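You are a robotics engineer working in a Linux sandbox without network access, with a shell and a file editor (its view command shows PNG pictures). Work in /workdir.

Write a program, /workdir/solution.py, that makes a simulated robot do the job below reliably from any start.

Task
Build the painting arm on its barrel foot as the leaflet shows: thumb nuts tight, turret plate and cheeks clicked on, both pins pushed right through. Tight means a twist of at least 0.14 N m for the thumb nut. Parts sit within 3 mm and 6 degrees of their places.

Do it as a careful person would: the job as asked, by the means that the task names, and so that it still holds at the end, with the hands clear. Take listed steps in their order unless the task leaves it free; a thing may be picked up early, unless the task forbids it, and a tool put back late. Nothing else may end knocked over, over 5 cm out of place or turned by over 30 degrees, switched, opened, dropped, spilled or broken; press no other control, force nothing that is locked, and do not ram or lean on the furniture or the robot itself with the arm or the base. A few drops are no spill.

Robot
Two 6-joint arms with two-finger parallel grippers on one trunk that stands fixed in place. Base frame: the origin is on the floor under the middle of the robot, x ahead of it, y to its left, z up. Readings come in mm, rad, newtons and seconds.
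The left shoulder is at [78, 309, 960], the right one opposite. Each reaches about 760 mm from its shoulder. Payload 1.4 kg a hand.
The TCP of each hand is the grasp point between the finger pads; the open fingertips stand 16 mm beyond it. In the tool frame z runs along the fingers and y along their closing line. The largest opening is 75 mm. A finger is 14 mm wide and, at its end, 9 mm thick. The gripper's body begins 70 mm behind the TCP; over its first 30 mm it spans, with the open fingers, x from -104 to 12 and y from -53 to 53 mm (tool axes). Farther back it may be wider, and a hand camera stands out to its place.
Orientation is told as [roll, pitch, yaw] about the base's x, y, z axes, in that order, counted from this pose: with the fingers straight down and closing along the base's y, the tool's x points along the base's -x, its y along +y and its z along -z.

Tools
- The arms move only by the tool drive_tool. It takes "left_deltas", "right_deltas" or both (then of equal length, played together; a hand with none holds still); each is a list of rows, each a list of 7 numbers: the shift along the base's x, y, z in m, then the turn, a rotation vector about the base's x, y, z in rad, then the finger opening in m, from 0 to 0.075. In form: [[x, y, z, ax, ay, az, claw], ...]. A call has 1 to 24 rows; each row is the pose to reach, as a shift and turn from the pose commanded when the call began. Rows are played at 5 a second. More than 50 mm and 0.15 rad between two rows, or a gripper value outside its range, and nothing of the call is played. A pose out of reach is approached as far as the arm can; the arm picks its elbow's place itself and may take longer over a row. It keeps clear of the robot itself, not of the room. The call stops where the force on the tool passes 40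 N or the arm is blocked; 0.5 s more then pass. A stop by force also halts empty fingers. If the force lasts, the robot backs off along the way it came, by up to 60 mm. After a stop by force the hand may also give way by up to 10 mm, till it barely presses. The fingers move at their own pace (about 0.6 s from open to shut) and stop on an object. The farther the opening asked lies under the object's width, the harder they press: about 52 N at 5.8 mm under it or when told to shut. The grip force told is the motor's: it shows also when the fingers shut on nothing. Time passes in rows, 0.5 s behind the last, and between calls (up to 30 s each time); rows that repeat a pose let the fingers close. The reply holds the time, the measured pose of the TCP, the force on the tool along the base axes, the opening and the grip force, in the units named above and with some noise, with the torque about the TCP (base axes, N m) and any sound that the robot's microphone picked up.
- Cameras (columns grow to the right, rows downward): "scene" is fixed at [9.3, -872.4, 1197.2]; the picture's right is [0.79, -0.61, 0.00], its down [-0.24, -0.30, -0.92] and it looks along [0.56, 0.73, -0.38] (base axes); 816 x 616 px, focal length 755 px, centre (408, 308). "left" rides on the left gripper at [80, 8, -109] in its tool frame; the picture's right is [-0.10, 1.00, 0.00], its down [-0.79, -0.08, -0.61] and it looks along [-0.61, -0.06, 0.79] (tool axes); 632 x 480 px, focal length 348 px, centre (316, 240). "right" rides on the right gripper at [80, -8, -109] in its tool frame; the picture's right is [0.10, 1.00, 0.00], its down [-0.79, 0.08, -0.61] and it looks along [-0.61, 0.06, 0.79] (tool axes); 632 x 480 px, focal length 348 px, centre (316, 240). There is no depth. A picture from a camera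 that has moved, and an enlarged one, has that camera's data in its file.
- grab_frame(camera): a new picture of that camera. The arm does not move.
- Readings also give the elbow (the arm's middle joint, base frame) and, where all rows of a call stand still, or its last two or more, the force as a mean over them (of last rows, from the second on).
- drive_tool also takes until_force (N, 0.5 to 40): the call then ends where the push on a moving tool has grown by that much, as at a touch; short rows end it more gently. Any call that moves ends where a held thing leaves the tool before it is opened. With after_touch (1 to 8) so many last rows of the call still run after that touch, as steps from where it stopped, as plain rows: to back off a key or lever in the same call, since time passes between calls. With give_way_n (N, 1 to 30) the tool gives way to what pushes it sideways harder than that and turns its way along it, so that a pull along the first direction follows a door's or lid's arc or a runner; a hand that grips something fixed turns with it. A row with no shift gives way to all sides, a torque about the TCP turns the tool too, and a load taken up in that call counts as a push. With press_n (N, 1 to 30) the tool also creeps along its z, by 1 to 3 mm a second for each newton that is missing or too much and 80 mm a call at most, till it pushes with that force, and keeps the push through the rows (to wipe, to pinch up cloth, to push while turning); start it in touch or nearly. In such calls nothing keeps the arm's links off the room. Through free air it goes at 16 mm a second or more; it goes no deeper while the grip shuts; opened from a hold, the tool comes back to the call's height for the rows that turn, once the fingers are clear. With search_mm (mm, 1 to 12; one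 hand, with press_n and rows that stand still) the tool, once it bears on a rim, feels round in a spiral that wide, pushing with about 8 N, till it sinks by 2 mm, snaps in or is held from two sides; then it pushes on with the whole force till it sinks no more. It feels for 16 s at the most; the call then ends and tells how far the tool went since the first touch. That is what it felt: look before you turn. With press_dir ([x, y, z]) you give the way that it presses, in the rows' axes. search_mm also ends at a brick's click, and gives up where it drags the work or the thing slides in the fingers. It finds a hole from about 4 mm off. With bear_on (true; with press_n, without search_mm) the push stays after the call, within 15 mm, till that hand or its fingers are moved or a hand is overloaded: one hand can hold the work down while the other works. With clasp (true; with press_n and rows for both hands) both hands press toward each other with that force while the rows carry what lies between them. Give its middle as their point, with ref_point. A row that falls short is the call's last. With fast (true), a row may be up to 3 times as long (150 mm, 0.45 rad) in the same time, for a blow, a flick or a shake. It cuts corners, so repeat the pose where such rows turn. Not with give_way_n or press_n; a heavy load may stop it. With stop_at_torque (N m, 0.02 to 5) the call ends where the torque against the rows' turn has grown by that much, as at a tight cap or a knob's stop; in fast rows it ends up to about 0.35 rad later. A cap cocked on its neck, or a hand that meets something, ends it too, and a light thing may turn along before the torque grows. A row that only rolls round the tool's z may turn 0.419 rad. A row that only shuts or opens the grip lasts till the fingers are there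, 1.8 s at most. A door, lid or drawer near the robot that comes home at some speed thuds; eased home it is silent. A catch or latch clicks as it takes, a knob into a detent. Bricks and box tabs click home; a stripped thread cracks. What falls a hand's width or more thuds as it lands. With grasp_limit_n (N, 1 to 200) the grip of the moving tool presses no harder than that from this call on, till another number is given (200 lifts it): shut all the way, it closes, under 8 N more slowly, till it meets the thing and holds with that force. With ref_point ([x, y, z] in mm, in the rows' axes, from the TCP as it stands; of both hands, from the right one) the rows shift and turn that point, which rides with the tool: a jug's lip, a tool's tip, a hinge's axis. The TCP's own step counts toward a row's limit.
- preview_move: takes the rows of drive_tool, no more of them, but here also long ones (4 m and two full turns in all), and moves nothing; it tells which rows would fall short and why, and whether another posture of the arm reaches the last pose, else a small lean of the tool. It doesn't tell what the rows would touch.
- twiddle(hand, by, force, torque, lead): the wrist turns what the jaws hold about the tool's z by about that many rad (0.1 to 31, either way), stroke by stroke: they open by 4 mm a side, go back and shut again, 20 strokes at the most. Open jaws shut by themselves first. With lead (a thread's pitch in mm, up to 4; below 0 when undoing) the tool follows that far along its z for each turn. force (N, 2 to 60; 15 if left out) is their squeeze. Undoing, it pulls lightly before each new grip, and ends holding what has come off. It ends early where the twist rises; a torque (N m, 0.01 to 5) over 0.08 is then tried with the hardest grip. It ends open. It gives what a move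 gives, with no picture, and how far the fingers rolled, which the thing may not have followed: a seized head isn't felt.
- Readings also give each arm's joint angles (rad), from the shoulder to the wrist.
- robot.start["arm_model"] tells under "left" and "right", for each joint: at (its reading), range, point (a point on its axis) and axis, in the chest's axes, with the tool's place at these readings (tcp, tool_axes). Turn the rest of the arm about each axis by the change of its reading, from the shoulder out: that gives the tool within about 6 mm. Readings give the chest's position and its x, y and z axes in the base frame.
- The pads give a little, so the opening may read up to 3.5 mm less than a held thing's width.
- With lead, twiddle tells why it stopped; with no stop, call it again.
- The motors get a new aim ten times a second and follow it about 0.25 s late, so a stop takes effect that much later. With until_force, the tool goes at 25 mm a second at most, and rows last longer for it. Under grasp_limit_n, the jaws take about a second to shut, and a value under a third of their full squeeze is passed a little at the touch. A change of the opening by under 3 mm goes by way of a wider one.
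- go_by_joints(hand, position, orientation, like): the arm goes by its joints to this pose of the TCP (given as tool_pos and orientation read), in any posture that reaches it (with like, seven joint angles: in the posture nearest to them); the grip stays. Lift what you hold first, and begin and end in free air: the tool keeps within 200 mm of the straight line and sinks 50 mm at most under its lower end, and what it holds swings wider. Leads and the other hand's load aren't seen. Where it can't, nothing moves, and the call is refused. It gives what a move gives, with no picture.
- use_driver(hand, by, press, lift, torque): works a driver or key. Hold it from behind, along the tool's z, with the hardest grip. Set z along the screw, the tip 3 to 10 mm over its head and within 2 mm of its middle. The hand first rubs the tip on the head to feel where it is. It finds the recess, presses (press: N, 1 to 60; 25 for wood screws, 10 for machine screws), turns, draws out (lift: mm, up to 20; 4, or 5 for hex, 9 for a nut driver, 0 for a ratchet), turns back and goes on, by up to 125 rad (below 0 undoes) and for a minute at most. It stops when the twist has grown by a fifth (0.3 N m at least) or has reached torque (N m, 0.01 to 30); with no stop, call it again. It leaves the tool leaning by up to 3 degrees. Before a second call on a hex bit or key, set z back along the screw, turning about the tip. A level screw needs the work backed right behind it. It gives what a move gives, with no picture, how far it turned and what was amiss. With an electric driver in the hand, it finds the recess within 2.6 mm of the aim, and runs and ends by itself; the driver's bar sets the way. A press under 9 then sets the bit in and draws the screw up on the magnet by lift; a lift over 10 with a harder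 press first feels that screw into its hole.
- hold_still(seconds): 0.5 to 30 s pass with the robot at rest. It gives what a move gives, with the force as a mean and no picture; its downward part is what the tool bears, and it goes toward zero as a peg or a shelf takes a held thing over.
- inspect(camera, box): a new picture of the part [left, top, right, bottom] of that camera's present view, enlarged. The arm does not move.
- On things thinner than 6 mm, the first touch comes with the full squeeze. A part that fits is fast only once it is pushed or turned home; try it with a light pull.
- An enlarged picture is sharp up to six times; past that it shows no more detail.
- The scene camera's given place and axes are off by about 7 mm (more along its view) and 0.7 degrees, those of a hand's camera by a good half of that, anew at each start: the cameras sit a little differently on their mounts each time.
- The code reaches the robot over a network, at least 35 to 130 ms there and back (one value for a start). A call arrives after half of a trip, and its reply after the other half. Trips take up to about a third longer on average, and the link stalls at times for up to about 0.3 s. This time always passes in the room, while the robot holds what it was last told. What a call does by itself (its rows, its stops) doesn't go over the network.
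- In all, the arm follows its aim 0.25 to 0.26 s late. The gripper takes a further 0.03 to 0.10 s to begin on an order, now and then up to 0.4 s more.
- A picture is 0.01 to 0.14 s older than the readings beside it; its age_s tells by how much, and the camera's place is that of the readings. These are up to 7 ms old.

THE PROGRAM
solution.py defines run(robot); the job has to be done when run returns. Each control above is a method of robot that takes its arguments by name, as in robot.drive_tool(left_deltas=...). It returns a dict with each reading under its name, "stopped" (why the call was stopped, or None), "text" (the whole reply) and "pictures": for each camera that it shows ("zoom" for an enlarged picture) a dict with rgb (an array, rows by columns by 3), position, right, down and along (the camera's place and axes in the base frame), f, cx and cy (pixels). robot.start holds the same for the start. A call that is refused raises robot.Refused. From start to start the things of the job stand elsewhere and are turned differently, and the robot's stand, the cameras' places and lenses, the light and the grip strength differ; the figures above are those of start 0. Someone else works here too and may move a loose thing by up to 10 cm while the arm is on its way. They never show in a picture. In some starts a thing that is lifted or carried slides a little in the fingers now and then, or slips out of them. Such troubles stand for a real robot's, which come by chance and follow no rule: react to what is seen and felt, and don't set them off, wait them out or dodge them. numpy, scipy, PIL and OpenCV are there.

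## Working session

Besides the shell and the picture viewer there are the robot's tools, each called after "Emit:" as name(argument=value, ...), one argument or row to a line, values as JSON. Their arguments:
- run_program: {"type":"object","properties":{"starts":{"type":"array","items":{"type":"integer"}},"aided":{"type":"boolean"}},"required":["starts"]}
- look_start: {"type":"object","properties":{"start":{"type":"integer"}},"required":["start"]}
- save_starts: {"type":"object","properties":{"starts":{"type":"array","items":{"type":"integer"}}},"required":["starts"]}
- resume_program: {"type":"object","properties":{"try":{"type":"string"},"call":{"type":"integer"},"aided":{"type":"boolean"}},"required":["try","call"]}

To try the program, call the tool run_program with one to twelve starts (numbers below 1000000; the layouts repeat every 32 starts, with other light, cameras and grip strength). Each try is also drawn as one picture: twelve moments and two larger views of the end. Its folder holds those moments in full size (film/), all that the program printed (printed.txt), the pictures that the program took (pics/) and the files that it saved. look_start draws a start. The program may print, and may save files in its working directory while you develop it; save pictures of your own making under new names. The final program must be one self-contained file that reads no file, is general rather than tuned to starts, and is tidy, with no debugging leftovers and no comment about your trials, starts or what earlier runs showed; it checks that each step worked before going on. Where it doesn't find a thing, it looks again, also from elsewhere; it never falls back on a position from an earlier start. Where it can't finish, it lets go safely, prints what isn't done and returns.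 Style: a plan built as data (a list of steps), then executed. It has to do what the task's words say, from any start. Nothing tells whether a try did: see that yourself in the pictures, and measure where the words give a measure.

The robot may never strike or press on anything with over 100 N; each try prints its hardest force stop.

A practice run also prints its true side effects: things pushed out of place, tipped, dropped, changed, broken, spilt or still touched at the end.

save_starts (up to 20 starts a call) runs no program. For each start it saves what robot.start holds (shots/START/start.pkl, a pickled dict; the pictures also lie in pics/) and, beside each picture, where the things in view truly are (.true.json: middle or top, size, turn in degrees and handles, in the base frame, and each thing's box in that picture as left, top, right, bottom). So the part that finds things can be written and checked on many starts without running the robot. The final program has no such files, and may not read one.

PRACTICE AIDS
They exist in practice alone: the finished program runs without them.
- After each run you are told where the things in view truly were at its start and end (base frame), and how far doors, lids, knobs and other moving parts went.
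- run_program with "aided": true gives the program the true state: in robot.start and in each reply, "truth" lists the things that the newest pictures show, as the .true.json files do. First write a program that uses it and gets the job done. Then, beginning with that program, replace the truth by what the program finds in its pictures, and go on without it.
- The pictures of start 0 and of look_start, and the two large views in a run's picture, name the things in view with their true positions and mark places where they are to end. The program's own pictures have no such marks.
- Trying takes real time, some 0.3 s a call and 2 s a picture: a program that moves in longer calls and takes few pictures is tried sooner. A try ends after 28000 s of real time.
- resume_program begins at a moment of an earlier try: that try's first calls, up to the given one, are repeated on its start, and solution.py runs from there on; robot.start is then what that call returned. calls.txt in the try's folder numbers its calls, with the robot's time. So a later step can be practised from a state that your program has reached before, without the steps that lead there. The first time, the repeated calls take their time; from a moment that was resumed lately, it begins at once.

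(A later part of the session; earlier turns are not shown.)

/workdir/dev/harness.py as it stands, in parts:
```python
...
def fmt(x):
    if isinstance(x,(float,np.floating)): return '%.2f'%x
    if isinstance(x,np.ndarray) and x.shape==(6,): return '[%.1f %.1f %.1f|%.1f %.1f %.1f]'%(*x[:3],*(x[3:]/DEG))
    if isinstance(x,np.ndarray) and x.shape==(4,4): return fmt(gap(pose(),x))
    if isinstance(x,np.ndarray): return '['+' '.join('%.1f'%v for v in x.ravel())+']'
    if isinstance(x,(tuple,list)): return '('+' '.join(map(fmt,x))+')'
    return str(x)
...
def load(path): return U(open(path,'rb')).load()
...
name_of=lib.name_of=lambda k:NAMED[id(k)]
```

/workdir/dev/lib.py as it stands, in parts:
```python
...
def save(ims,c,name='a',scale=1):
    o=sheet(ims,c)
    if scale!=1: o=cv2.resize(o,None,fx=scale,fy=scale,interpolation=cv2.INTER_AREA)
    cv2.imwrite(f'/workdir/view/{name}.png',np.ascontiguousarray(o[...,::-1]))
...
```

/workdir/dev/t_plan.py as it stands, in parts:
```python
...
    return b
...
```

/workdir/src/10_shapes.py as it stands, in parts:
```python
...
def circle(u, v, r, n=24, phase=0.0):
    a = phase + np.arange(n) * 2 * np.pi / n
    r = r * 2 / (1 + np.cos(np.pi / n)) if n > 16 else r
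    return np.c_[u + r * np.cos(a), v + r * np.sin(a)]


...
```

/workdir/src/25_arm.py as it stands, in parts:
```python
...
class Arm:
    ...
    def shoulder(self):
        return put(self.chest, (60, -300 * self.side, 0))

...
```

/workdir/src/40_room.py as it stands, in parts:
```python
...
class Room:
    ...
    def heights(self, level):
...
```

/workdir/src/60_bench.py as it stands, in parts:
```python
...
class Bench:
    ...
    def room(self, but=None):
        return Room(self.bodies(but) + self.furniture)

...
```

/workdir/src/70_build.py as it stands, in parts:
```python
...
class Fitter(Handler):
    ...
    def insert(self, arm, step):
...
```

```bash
            return step.way, step.stroke + 8 - self.short(part, step)
        sunk = -self.room(part).headroom(put(part.T, part.shape.cover(4)), 1).min()
        return -EZ, float(np.clip(sunk + 6, 20, 80))

    def next_move(self, part, planner, direct=True):
        """The best first move that the arm has room for, and the lift that it begins with."""
        holds, room = Holds(self.room(part), self.arms, part.kind, None, self.shunned), self.room()
        way, far = self.way_out(part, planner.step)
        for move in planner.moves(holds.at(part.T, way, far), direct):
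            if room.passable(move.arm, *self.approach(part, move)) and planner.deliverable(move):
                return move, -far * way
        for move in planner.drags(part.T, holds)[:25]:
            if room.passable(move.arm, *self.approach(part, move)):
                return move, None
        raise Trouble("there is no way to take hold of the part")

    def advance(self, part, planner, direct=True):
        """Makes the next move with the part; returns the arm if that now holds it for its place."""
        move, lift = self.next_move(part, planner, direct)
        log("plan", move.arm.hand, move.cost, move.width, move.rest, part.T @ move.relabel @ move.grasp)  # DEV
        if lift is None:
            return self.drag(part, move)
        self.pick(part, move, lift)
        return move.arm if move.rest is None else self.put_down(move.arm, move.rest)

    def rooms_to_come(self, step):
        """The step's part, the room as it will be at that step, and the room that is free both now and then."""
        loose, added = self.loose(), []
        for earlier in PLAN[:PLAN.index(step) + 1]:
            if earlier.name not in self.fitted:
                loose.remove(part := next(p for p in loose if p.kind is earlier.kind))
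                added.append((part.shape, self.goal(earlier)))
        stay = [(MAT, pose()), (STANDS, pose()), *[(p.shape, p.T) for p in [*loose, *self.fitted.values()]]]
        return part, Room(stay + added[:-1] + self.furniture), Room(self.bodies(part) + added[:-1] + self.furniture)

    def make_ready(self, step):
        """Moves the step's part now, if it lies out of reach or the growing work would bar the way to it."""
        for _ in range(4):
            part, later, both = self.rooms_to_come(step)
            planner = Planner(both, self.arms, step, self.goal(step), None, self.shunned)
            then, now = (planner.value(Holds(room, self.arms, part.kind).at(part.T)) for room in (later, self.room(part)))
            log("ready", step.name, then, now)  # DEV
            if then < now + 1.5:
                return
            self.advance(part, planner, direct=False)

    def bring(self, part, step):
        """Brings the part into its place, or as near to it as the hand has room."""
        for _ in range(6):
            arm = self.advance(part, Planner(self.room(part), self.arms, step, self.goal(step), None, self.shunned))
            if arm:
                break
        else:
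            raise Trouble("the part could not be turned the right way")
        self.insert(arm, step)
        left = max(self.short(part, step), 0)
        self.release(arm)
        if step.finish in ("seat", "click"):
            part.T, part.cov = shifted(self.goal(step), -left / 2 * step.way), spread(0.4 + left / 3 * np.abs(step.way), 1)
        self.examine(arm, part, spread(0.5, 1), spread(1 + 3 * np.abs(step.way), 3))
        log("LET GO", self.miss(part, step), part.clicked)  # DEV

    def seated(self, part, step):
        if step.finish == "click":
            return part.clicked
        return self.short(part, step) < 1.5 and norm(self.aside(part, step)) < 2.5 and self.tilt(part, step) < 5 * DEG

    def fit(self, step):
        part = self.part_for(step)
        if not part.clicked and (part.stuck or not self.engaged(part, step)):
            self.bring(part, step)
        if not part.clicked and not self.engaged(part, step):
            raise Trouble("the part did not stay in its place")
        if step.finish == "screw":
            part.stuck = self.short(part, step) > step.stroke - 3.5
            if part.stuck:
                raise Trouble("the nut is not on its thread")
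            self.screw(part, step)
        else:
            for beyond in (2.5, 4, 6) if step.back else ():
                if not self.seated(part, step):
                    self.poke(part, step, beyond * (2.5 if step.finish == "click" else 1))
            part.stuck = not self.seated(part, step)
            if part.stuck:
                raise Trouble("the part is not home")
        log("PLACED", step.name, self.miss(part, step))  # DEV
        self.fitted[step.name] = part

    def clear_hands(self):
        for arm in self.arms:
            if arm.load:
                self.set_aside(arm)
        for arm in self.arms:
            try:
                self.park(arm)
            except Trouble:
                self.straight(arm, shifted(backed(arm.tool(), 30), 25 * EZ), 8, until_force=15)
                self.park(arm)

    def persist(self, action, step, tries):
        """Tries the action till it works; after a trouble it clears the hands and looks where the parts are."""
        self.shunned, trouble = [], None
        for _ in range(tries):
            try:
                if trouble:
                    self.clear_hands()
                    self.review()
                if self.lost:
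                    self.search()
                return action(step)
            except (Trouble, self.robot.Refused) as error:
                log("TROUBLE", step.name, error)  # DEV
                trouble = error
        raise Trouble(f"{step.name}: {trouble}")

    def inspect_work(self):
        """Measures the fitted parts once more, from several sides."""
        middle = vec(0, 0, 110)
        views = [view for arm in self.arms for view in self.visit(arm, [(middle, 0)], 330, (middle, 260))]
        views.append(self.scene_view(middle, 260))
        show("work", views, [(p.shape, p.T) for p in self.fitted.values()])  # DEV
        for step in PLAN:
            if step.name in self.fitted:
                part = self.fitted[step.name]
                self.refit(part, views, spread(0.5, 1), spread(2, 3))
                log("WORK", step.name, self.miss(part, step))  # DEV

    def build(self):
        if not self.arms:
            self.set_up()
            for step in PLAN:
                if ONLY and step.name not in ONLY: continue  # DEV
                if not step.home:
                    with contextlib.suppress(Trouble):
                        self.persist(self.make_ready, step, 3)
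        for step in PLAN:
            if ONLY and step.name not in ONLY: continue  # DEV
            if step.name not in self.fitted:
                checkpoint(self, step.name)  # DEV
                if step.name == UPTO: return  # DEV
                self.persist(self.fit, step, 8)
        self.inspect_work()
E
python - <<'E'
def sub(f,a,b,n=1):
    s=open(f).read();assert a in s,(f,a);open(f,'w').write(s.replace(a,b,n))
sub('/workdir/src/00_geom.py','import copy','import contextlib\nimport copy')
sub('/workdir/src/20_kit.py','    stuck: bool = False','    handled: bool = False\n    stuck: bool = False')
sub('/workdir/src/20_kit.py','self.middle = np.average([s.corners.mean(0) for s in self.shape.solids], 0, volumes)','self.middle, self.bulk = np.average([s.corners.mean(0) for s in self.shape.solids], 0, volumes), sum(volumes)')
sub('/workdir/src/30_vision.py','self.cov, self.cast, self.masks = np.zeros((6, 6)), None, {}','self.cast, self.masks = None, {}')
sub('/workdir/src/65_scout.py','Part(s.kind, pose(s.home), spread((0.5, 0.5, 0.3), (0.3, 0.3, 1))) for s in PLAN if s.home]','Part(s.kind, pose(s.home), spread((0.5, 0.5, 0.3), (0.3, 0.3, 1)), handled=True)\n                       for s in PLAN if s.home]')
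E
cat > dev/t_plan.py <<'E'
"""Plans the whole job offline with ideal moves."""
from harness import *
STATE['dir']='view'
class Ideal(Builder):
    def pick(s,part,move,lift):
        part.T=part.T@move.relabel;s.held=part;a=part.T@move.grasp;s.o+=' | %s c%.1f w%.0f t%.0f'%(move.arm.hand[0],move.cost,move.width,angle(a[:3,2],-EZ)/DEG);s.cost=max(s.cost,move.cost)
    def put_down(s,arm,rest): s.held.T=rest;s.o+=' @%d,%d'%tuple(rest[:2,3])
    def drag(s,part,move):
        a=part.T@move.grasp;s.o+=' | DRAG %s c%.1f t%.0f %s'%(move.arm.hand[0],move.cost,angle(a[:3,2],-EZ)/DEG,fmt(gap(part.T,move.rest)[:2]));part.T=move.rest
def ideal(old):
    b=Ideal(None);b.arms=old.arms;b.furniture=old.furniture;b.parts=[Part(p.kind,p.T,p.cov) for p in old.parts];b.fitted={'barrel':b.parts[0]}
    for arm in b.arms: arm.q=PARKED;arm.load=None
    return b
def plan(b,only=None):
    out=[];ok=True
    for phase in('ready','fit'):
        for st in PLAN:
            if phase=='ready' and st.home: continue
            t0=time.time();b.o='';b.cost=0;part=b.part_for(st) if phase=='fit' else b.rooms_to_come(st)[0];T0=part.T
            try:
                if only and st.home: pass
                elif phase=='ready': b.make_ready(st)
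                else:
                    for hop in range(6):
                        if b.advance(part,Planner(b.room(part),b.arms,st,b.goal(st))): break
                    else: raise Trouble('hops')
            except Trouble as e:
                b.o+=' NONE(%s) %s'%(e,fmt(T0));ok&=phase=='ready'
            if phase=='fit':
                if st.finish=='screw' and not only:
                    sw=Holds(b.room(part),b.arms,NUT).sweeps(b.goal(st));b.o+=' sweep %.0f'%(sw[0][2]/DEG) if sw else ' NONE sweep'
                part.T=b.goal(st);b.fitted[st.name]=part
            if b.o and (os.environ.get('ALL') or 'NONE' in b.o or not st.home and ('@' in b.o or 'DRAG' in b.o or b.cost>3.5)): out.append('  %s %-13s %.0fs'%(phase[0],st.name,time.time()-t0)+b.o)
    return ok,out
if __name__=='__main__':
    for s in map(int,sys.argv[1:]):
        b=ideal(load(f'dev/found_{s}.pkl'));ok,out=plan(b,os.environ.get('LOOSE'));print('start',s,-b.furniture[0][1][:2,3].round(),ok);print('\n'.join(out),flush=True)
E
(python dev/t_plan.py 0 1 2 3 5 > view/p1.txt 2>&1 &  python dev/t_plan.py 6 9 11 12 13 15 > view/p2.txt 2>&1; wait); cat view/p1.txt view/p2.txt | cut -c1-200
```

```text
start 0 [ 550. -105.] True
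  r wrist block   33s | DRAG r c36.3 t50 [-0.0 -120.0] | DRAG r c9.7 t50 [-40.0 -69.3] | r c6.8 w32 t40 @-136,152
  f battery       7s | l c5.5 w26 t20 @-127,24 | r c1.3 w26 t10
  f base servo    8s | l c5.8 w20 t10 @-122,15 | r c1.7 w20 t10
  f forearm       4s | r c6.8 w22 t23 @-126,2 | r c2.1 w29 t7
  f wrist servo   6s | r c5.8 w12 t0 @-4,-283 | r c2.2 w12 t30
start 1 [456.  48.] True
  r forearm       7s | DRAG r c6.5 t30 [-60.0 -103.9]
start 2 [463. -54.] False
  f forearm       30s | r c6.0 w20 t32 @-134,-31 | r c4.8 w20 t0 @-134,-31 | r c4.8 w20 t0 @-134,-31 | r c4.8 w20 t0 @-134,-31 | r c4.8 w20 t0 @-134,-31 | r c4.8 w20 t0 @-134,-31 NONE(hops) [147.0 -8.
  f wrist block   13s | r c5.9 w32 t30 @-13,-203 | r c1.4 w32 t10
  f wrist servo   8s | r c5.6 w12 t0 @-125,-16 | r c1.9 w12 t20
start 3 [559.  44.] False
  r battery       20s | DRAG l c34.2 t50 [0.0 120.0] | DRAG l c33.4 t40 [0.0 40.0] | DRAG l c20.3 t40 [0.0 80.0] | DRAG l c33.3 t40 [0.0 -40.0]
  r forearm       8s | DRAG r c11.2 t50 [-40.0 0.0]
  r wrist block   40s | DRAG r c33.3 t50 [0.0 40.0] | DRAG r c33.3 t50 [0.0 -40.0] | DRAG r c33.3 t50 [0.0 40.0] | DRAG r c33.3 t50 [0.0 -40.0]
  f battery       28s | DRAG l c20.1 t40 [0.0 40.0] | DRAG l c33.3 t40 [0.0 -40.0] | DRAG l c20.1 t40 [0.0 40.0] | DRAG l c33.3 t40 [0.0 -40.0] | DRAG l c20.1 t40 [0.0 40.0] | DRAG l c33.3 t40 [0.0 -4
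  f forearm       10s | r c11.9 w29 t42 @-126,-18 | l c6.4 w8 t10 @-123,-17 | r c1.9 w8 t20
  f wrist block   65s | DRAG r c33.1 t40 [0.0 40.0] | DRAG r c33.1 t40 [0.0 -40.0] | DRAG r c33.1 t40 [0.0 40.0] | DRAG r c33.1 t40 [0.0 -40.0] | DRAG r c33.1 t40 [0.0 40.0] | DRAG r c33.1 t40 [0.0 -4
  f wrist servo   7s | r c6.6 w12 t0 @-125,-16 | l c2.9 w12 t50
start 5 [ 456. -104.] True
  r wrist block   19s | r c12.3 w56 t36 @-116,-22
  f forearm       6s | r c7.1 w29 t40 @-1,-283 | r c1.8 w8 t60
  f wrist block   11s | r c7.2 w56 t40 @-14,-202 | r c1.2 w32 t10
  f wrist servo   7s | r c5.8 w12 t10 @-125,-16 | r c1.8 w12 t20
start 6 [564.  -4.] False
  r near spacer   9s | DRAG l c4.0 t50 [-103.9 60.0]
  r forearm       19s | DRAG r c33.5 t40 [0.0 -40.0] | DRAG r c33.8 t40 [0.0 40.0] | DRAG r c33.5 t40 [0.0 -40.0] | DRAG r c33.8 t40 [0.0 40.0]
  f forearm       32s | DRAG r c33.5 t40 [0.0 -40.0] | DRAG r c33.3 t40 [0.0 -40.0] | DRAG r c33.2 t40 [0.0 -40.0] | DRAG r c33.2 t40 [0.0 -40.0] | DRAG r c33.2 t40 [0.0 40.0] | DRAG r c33.2 t40 [0.0 
  f wrist servo   6s | r c6.1 w12 t1 @-125,-16 | r c2.6 w12 t40
start 9 [406.  -6.] True
  f wrist servo   6s | r c5.5 w12 t0 @-4,-283 | r c1.9 w12 t20
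start 11 [ 413. -102.] False
  r base servo    6s NONE(there is no way to take hold of the part) [-202.0 -194.9 -12.0|-0.2 0.1 -0.6]
  f base servo    7s NONE(there is no way to take hold of the part) [-202.0 -194.9 -12.0|-0.2 0.1 -0.6]
  f wrist block   12s | r c6.1 w32 t40 @-13,-203 | r c1.1 w32 t10
  f wrist servo   8s | r c7.4 w12 t30 @-4,-283 | r c1.8 w12 t20
start 12 [560. -53.] False
  r base servo    7s NONE(there is no way to take hold of the part) [138.8 153.2 -11.9|-0.0 -0.1 -7.7]
  r wrist servo   6s NONE(there is no way to take hold of the part) [-193.5 -205.8 -6.2|63.9 -76.1 -77.1]
  f base servo    7s NONE(there is no way to take hold of the part) [138.8 153.2 -11.9|-0.0 -0.1 -7.7]
  f forearm       5s | r c7.3 w8 t20 @-123,-14 | r c1.8 w8 t30
  f wrist block   11s | r c5.2 w32 t0 @-125,-16 | r c1.7 w56 t30
  f wrist servo   6s NONE(there is no way to take hold of the part) [-193.5 -205.8 -6.2|63.9 -76.1 -77.1]
start 13 [453.  -4.] True
  r wrist block   11s | r c6.4 w32 t30 @-130,-255
  r wrist servo   9s | DRAG r c3.7 t10 [-34.6 -20.0]
  f forearm       6s | r c5.6 w20 t21 @-119,233 | l c1.4 w8 t30
start 15 [460.  44.] True
  r wrist block   11s | l c6.6 w56 t26 @-124,187
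  f wrist servo   8s | l c5.7 w12 t1 @-110,249 | l c2.1 w12 t30
```

```bash
cd /workdir && cat > dev/t_top.py <<'E'
from t_plan import *
def top(b,label=''):
    h=b.room().heights(0);im=cv2.applyColorMap((np.sqrt((h+12).clip(0,150)/150)*255).astype(np.uint8),cv2.COLORMAP_TURBO)[...,::-1].copy()
    for a in b.arms:
        c=(a.shoulder()[:2]-MAP_LOW)[::-1].astype(int)
        for r in(500,665): cv2.circle(im,tuple(map(int,c)),r,(255,255,255),1)
    im=im[int(-300-MAP_LOW[0]):int(260-MAP_LOW[0]),int(-480-MAP_LOW[1]):int(440-MAP_LOW[1])][::-1,::-1].copy()
    cv2.putText(im,label,(5,25),0,.9,(255,255,255),2);return im
if __name__=='__main__': save([top(ideal(load(f'dev/found_{s}.pkl')),s) for s in sys.argv[1:]],2,scale=.8)
E
python dev/t_top.py 3 6 11 12; python - <<'E'
import sys;sys.path.insert(0,'/workdir/dev')
from t_plan import *
for s in (3,6,2):
    b=load(f'dev/found_{s}.pkl')
    for p in b.parts:
        if p.kind in(BATTERY,FOREARM,BLOCK): print(s,name_of(p.kind),fmt(p.centre),'up',fmt(p.T[2,:3]),'y',fmt(p.T[:3,1]))
E
```

```text
3 FOREARM [137.0 -241.8 8.1] up [-1.0 -0.1 -0.0] y [1.0 -0.1 -0.1]
3 BATTERY [152.8 9.4 -3.5] up [0.0 1.0 0.0] y [-0.0 -0.0 1.0]
3 BLOCK [151.2 -362.4 5.0] up [-0.4 -0.0 0.9] y [-0.8 0.6 -0.0]
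6 FOREARM [140.2 -147.5 1.3] up [-1.0 -0.0 0.0] y [0.3 -1.0 -0.0]
6 BATTERY [-120.9 -87.9 24.2] up [-0.0 0.0 1.0] y [-0.6 -0.8 0.0]
6 BLOCK [-205.8 -9.9 4.1] up [-1.0 0.0 -0.0] y [0.2 1.0 0.0]
2 FOREARM [161.6 2.0 11.3] up [0.1 0.2 1.0] y [-0.8 -0.6 0.2]
2 BATTERY [-140.9 318.2 24.0] up [-0.0 -0.0 1.0] y [-0.7 0.8 -0.0]
2 BLOCK [138.8 -120.6 6.6] up [0.1 0.2 1.0] y [-0.8 -0.6 0.2]
```

View /workdir/view/a.png

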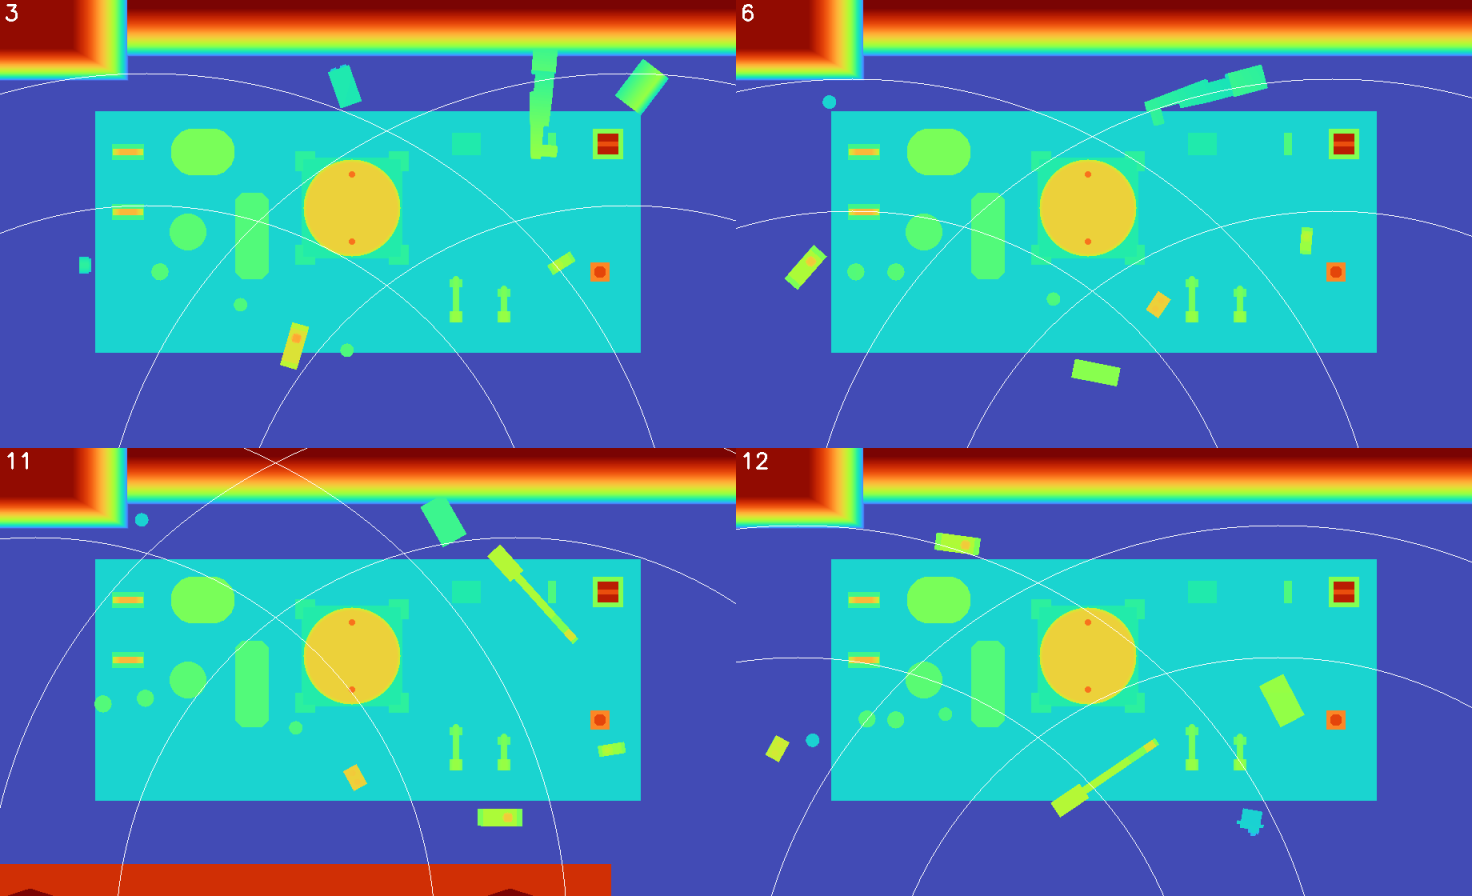

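```bash
cd /workdir; ls; wc -l src/*.py; cat dev/mode.json; cat solution.py; ls dev; ls runs | tail -20
```

```text
dev
pics
runs
shots
solution.py
src
start0
view
   112 src/00_geom.py
   147 src/10_shapes.py
   196 src/20_kit.py
   209 src/25_arm.py
   218 src/30_vision.py
   130 src/35_locate.py
   128 src/40_room.py
   183 src/45_find.py
   225 src/50_grasp.py
    43 src/55_plan.py
   228 src/60_bench.py
   113 src/65_scout.py
   495 src/70_build.py
  2427 total
{"only": ["base servo", "turret plate", "far cheek", "near cheek", "upper link", "shoulder pin", "forearm", "elbow pin", "wrist block", "wrist servo", "brush"]}import sys
sys.path.insert(0,'/workdir/dev')
from harness import *
def run(robot):
    b,mode=begin(robot)
    try:
        if mode.get('script'): exec(open('/workdir/dev/'+mode['script']).read(),{**globals(),'b':b,'mode':mode})
        else:
            lib.UPTO=mode.get("upto")
            b.build()
    except Exception: log(traceback.format_exc());print(traceback.format_exc()[-70:])
    log('END cpu',time.process_time())
__pycache__
body_D.pkl
cad.py
cam.py
dims.json
err.pkl
err.py
fitcad.py
fitfinger.py
found_0.pkl
found_1.pkl
found_11.pkl
found_12.pkl
found_13.pkl
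found_15.pkl
found_2.pkl
found_3.pkl
found_5.pkl
found_6.pkl
found_9.pkl
g1.py
g2.py
g3.py
harness.py
hb.py
kin.py
lg.sh
lib.py
loc0.py
loc1.py
loc2.py
mock.py
mode.json
ortho.py
ov.py
s_body.py
s_finger.py
s_nut.py
s_stair.py
s_survey.py
scenes.pkl
sheet.py
show.py
t1.py
t_aim.py
t_aim2.py
t_body.py
t_body2.py
t_body3.py
t_col.py
t_droop.py
t_find.py
t_kal.py
t_leaf.py
t_mat.py
t_plan.py
t_top.py
t_why.py
truth.py
txt.py
011_start2
011_start5
011_start6
011_start9
012_start1
013_start1
014_start0
015_start0
016_start1
016_start11
017_start11
018_start11
019_start1
019_start15
019_start9
020_start105
020_start15
020_start41
020_start73
020_start9
```

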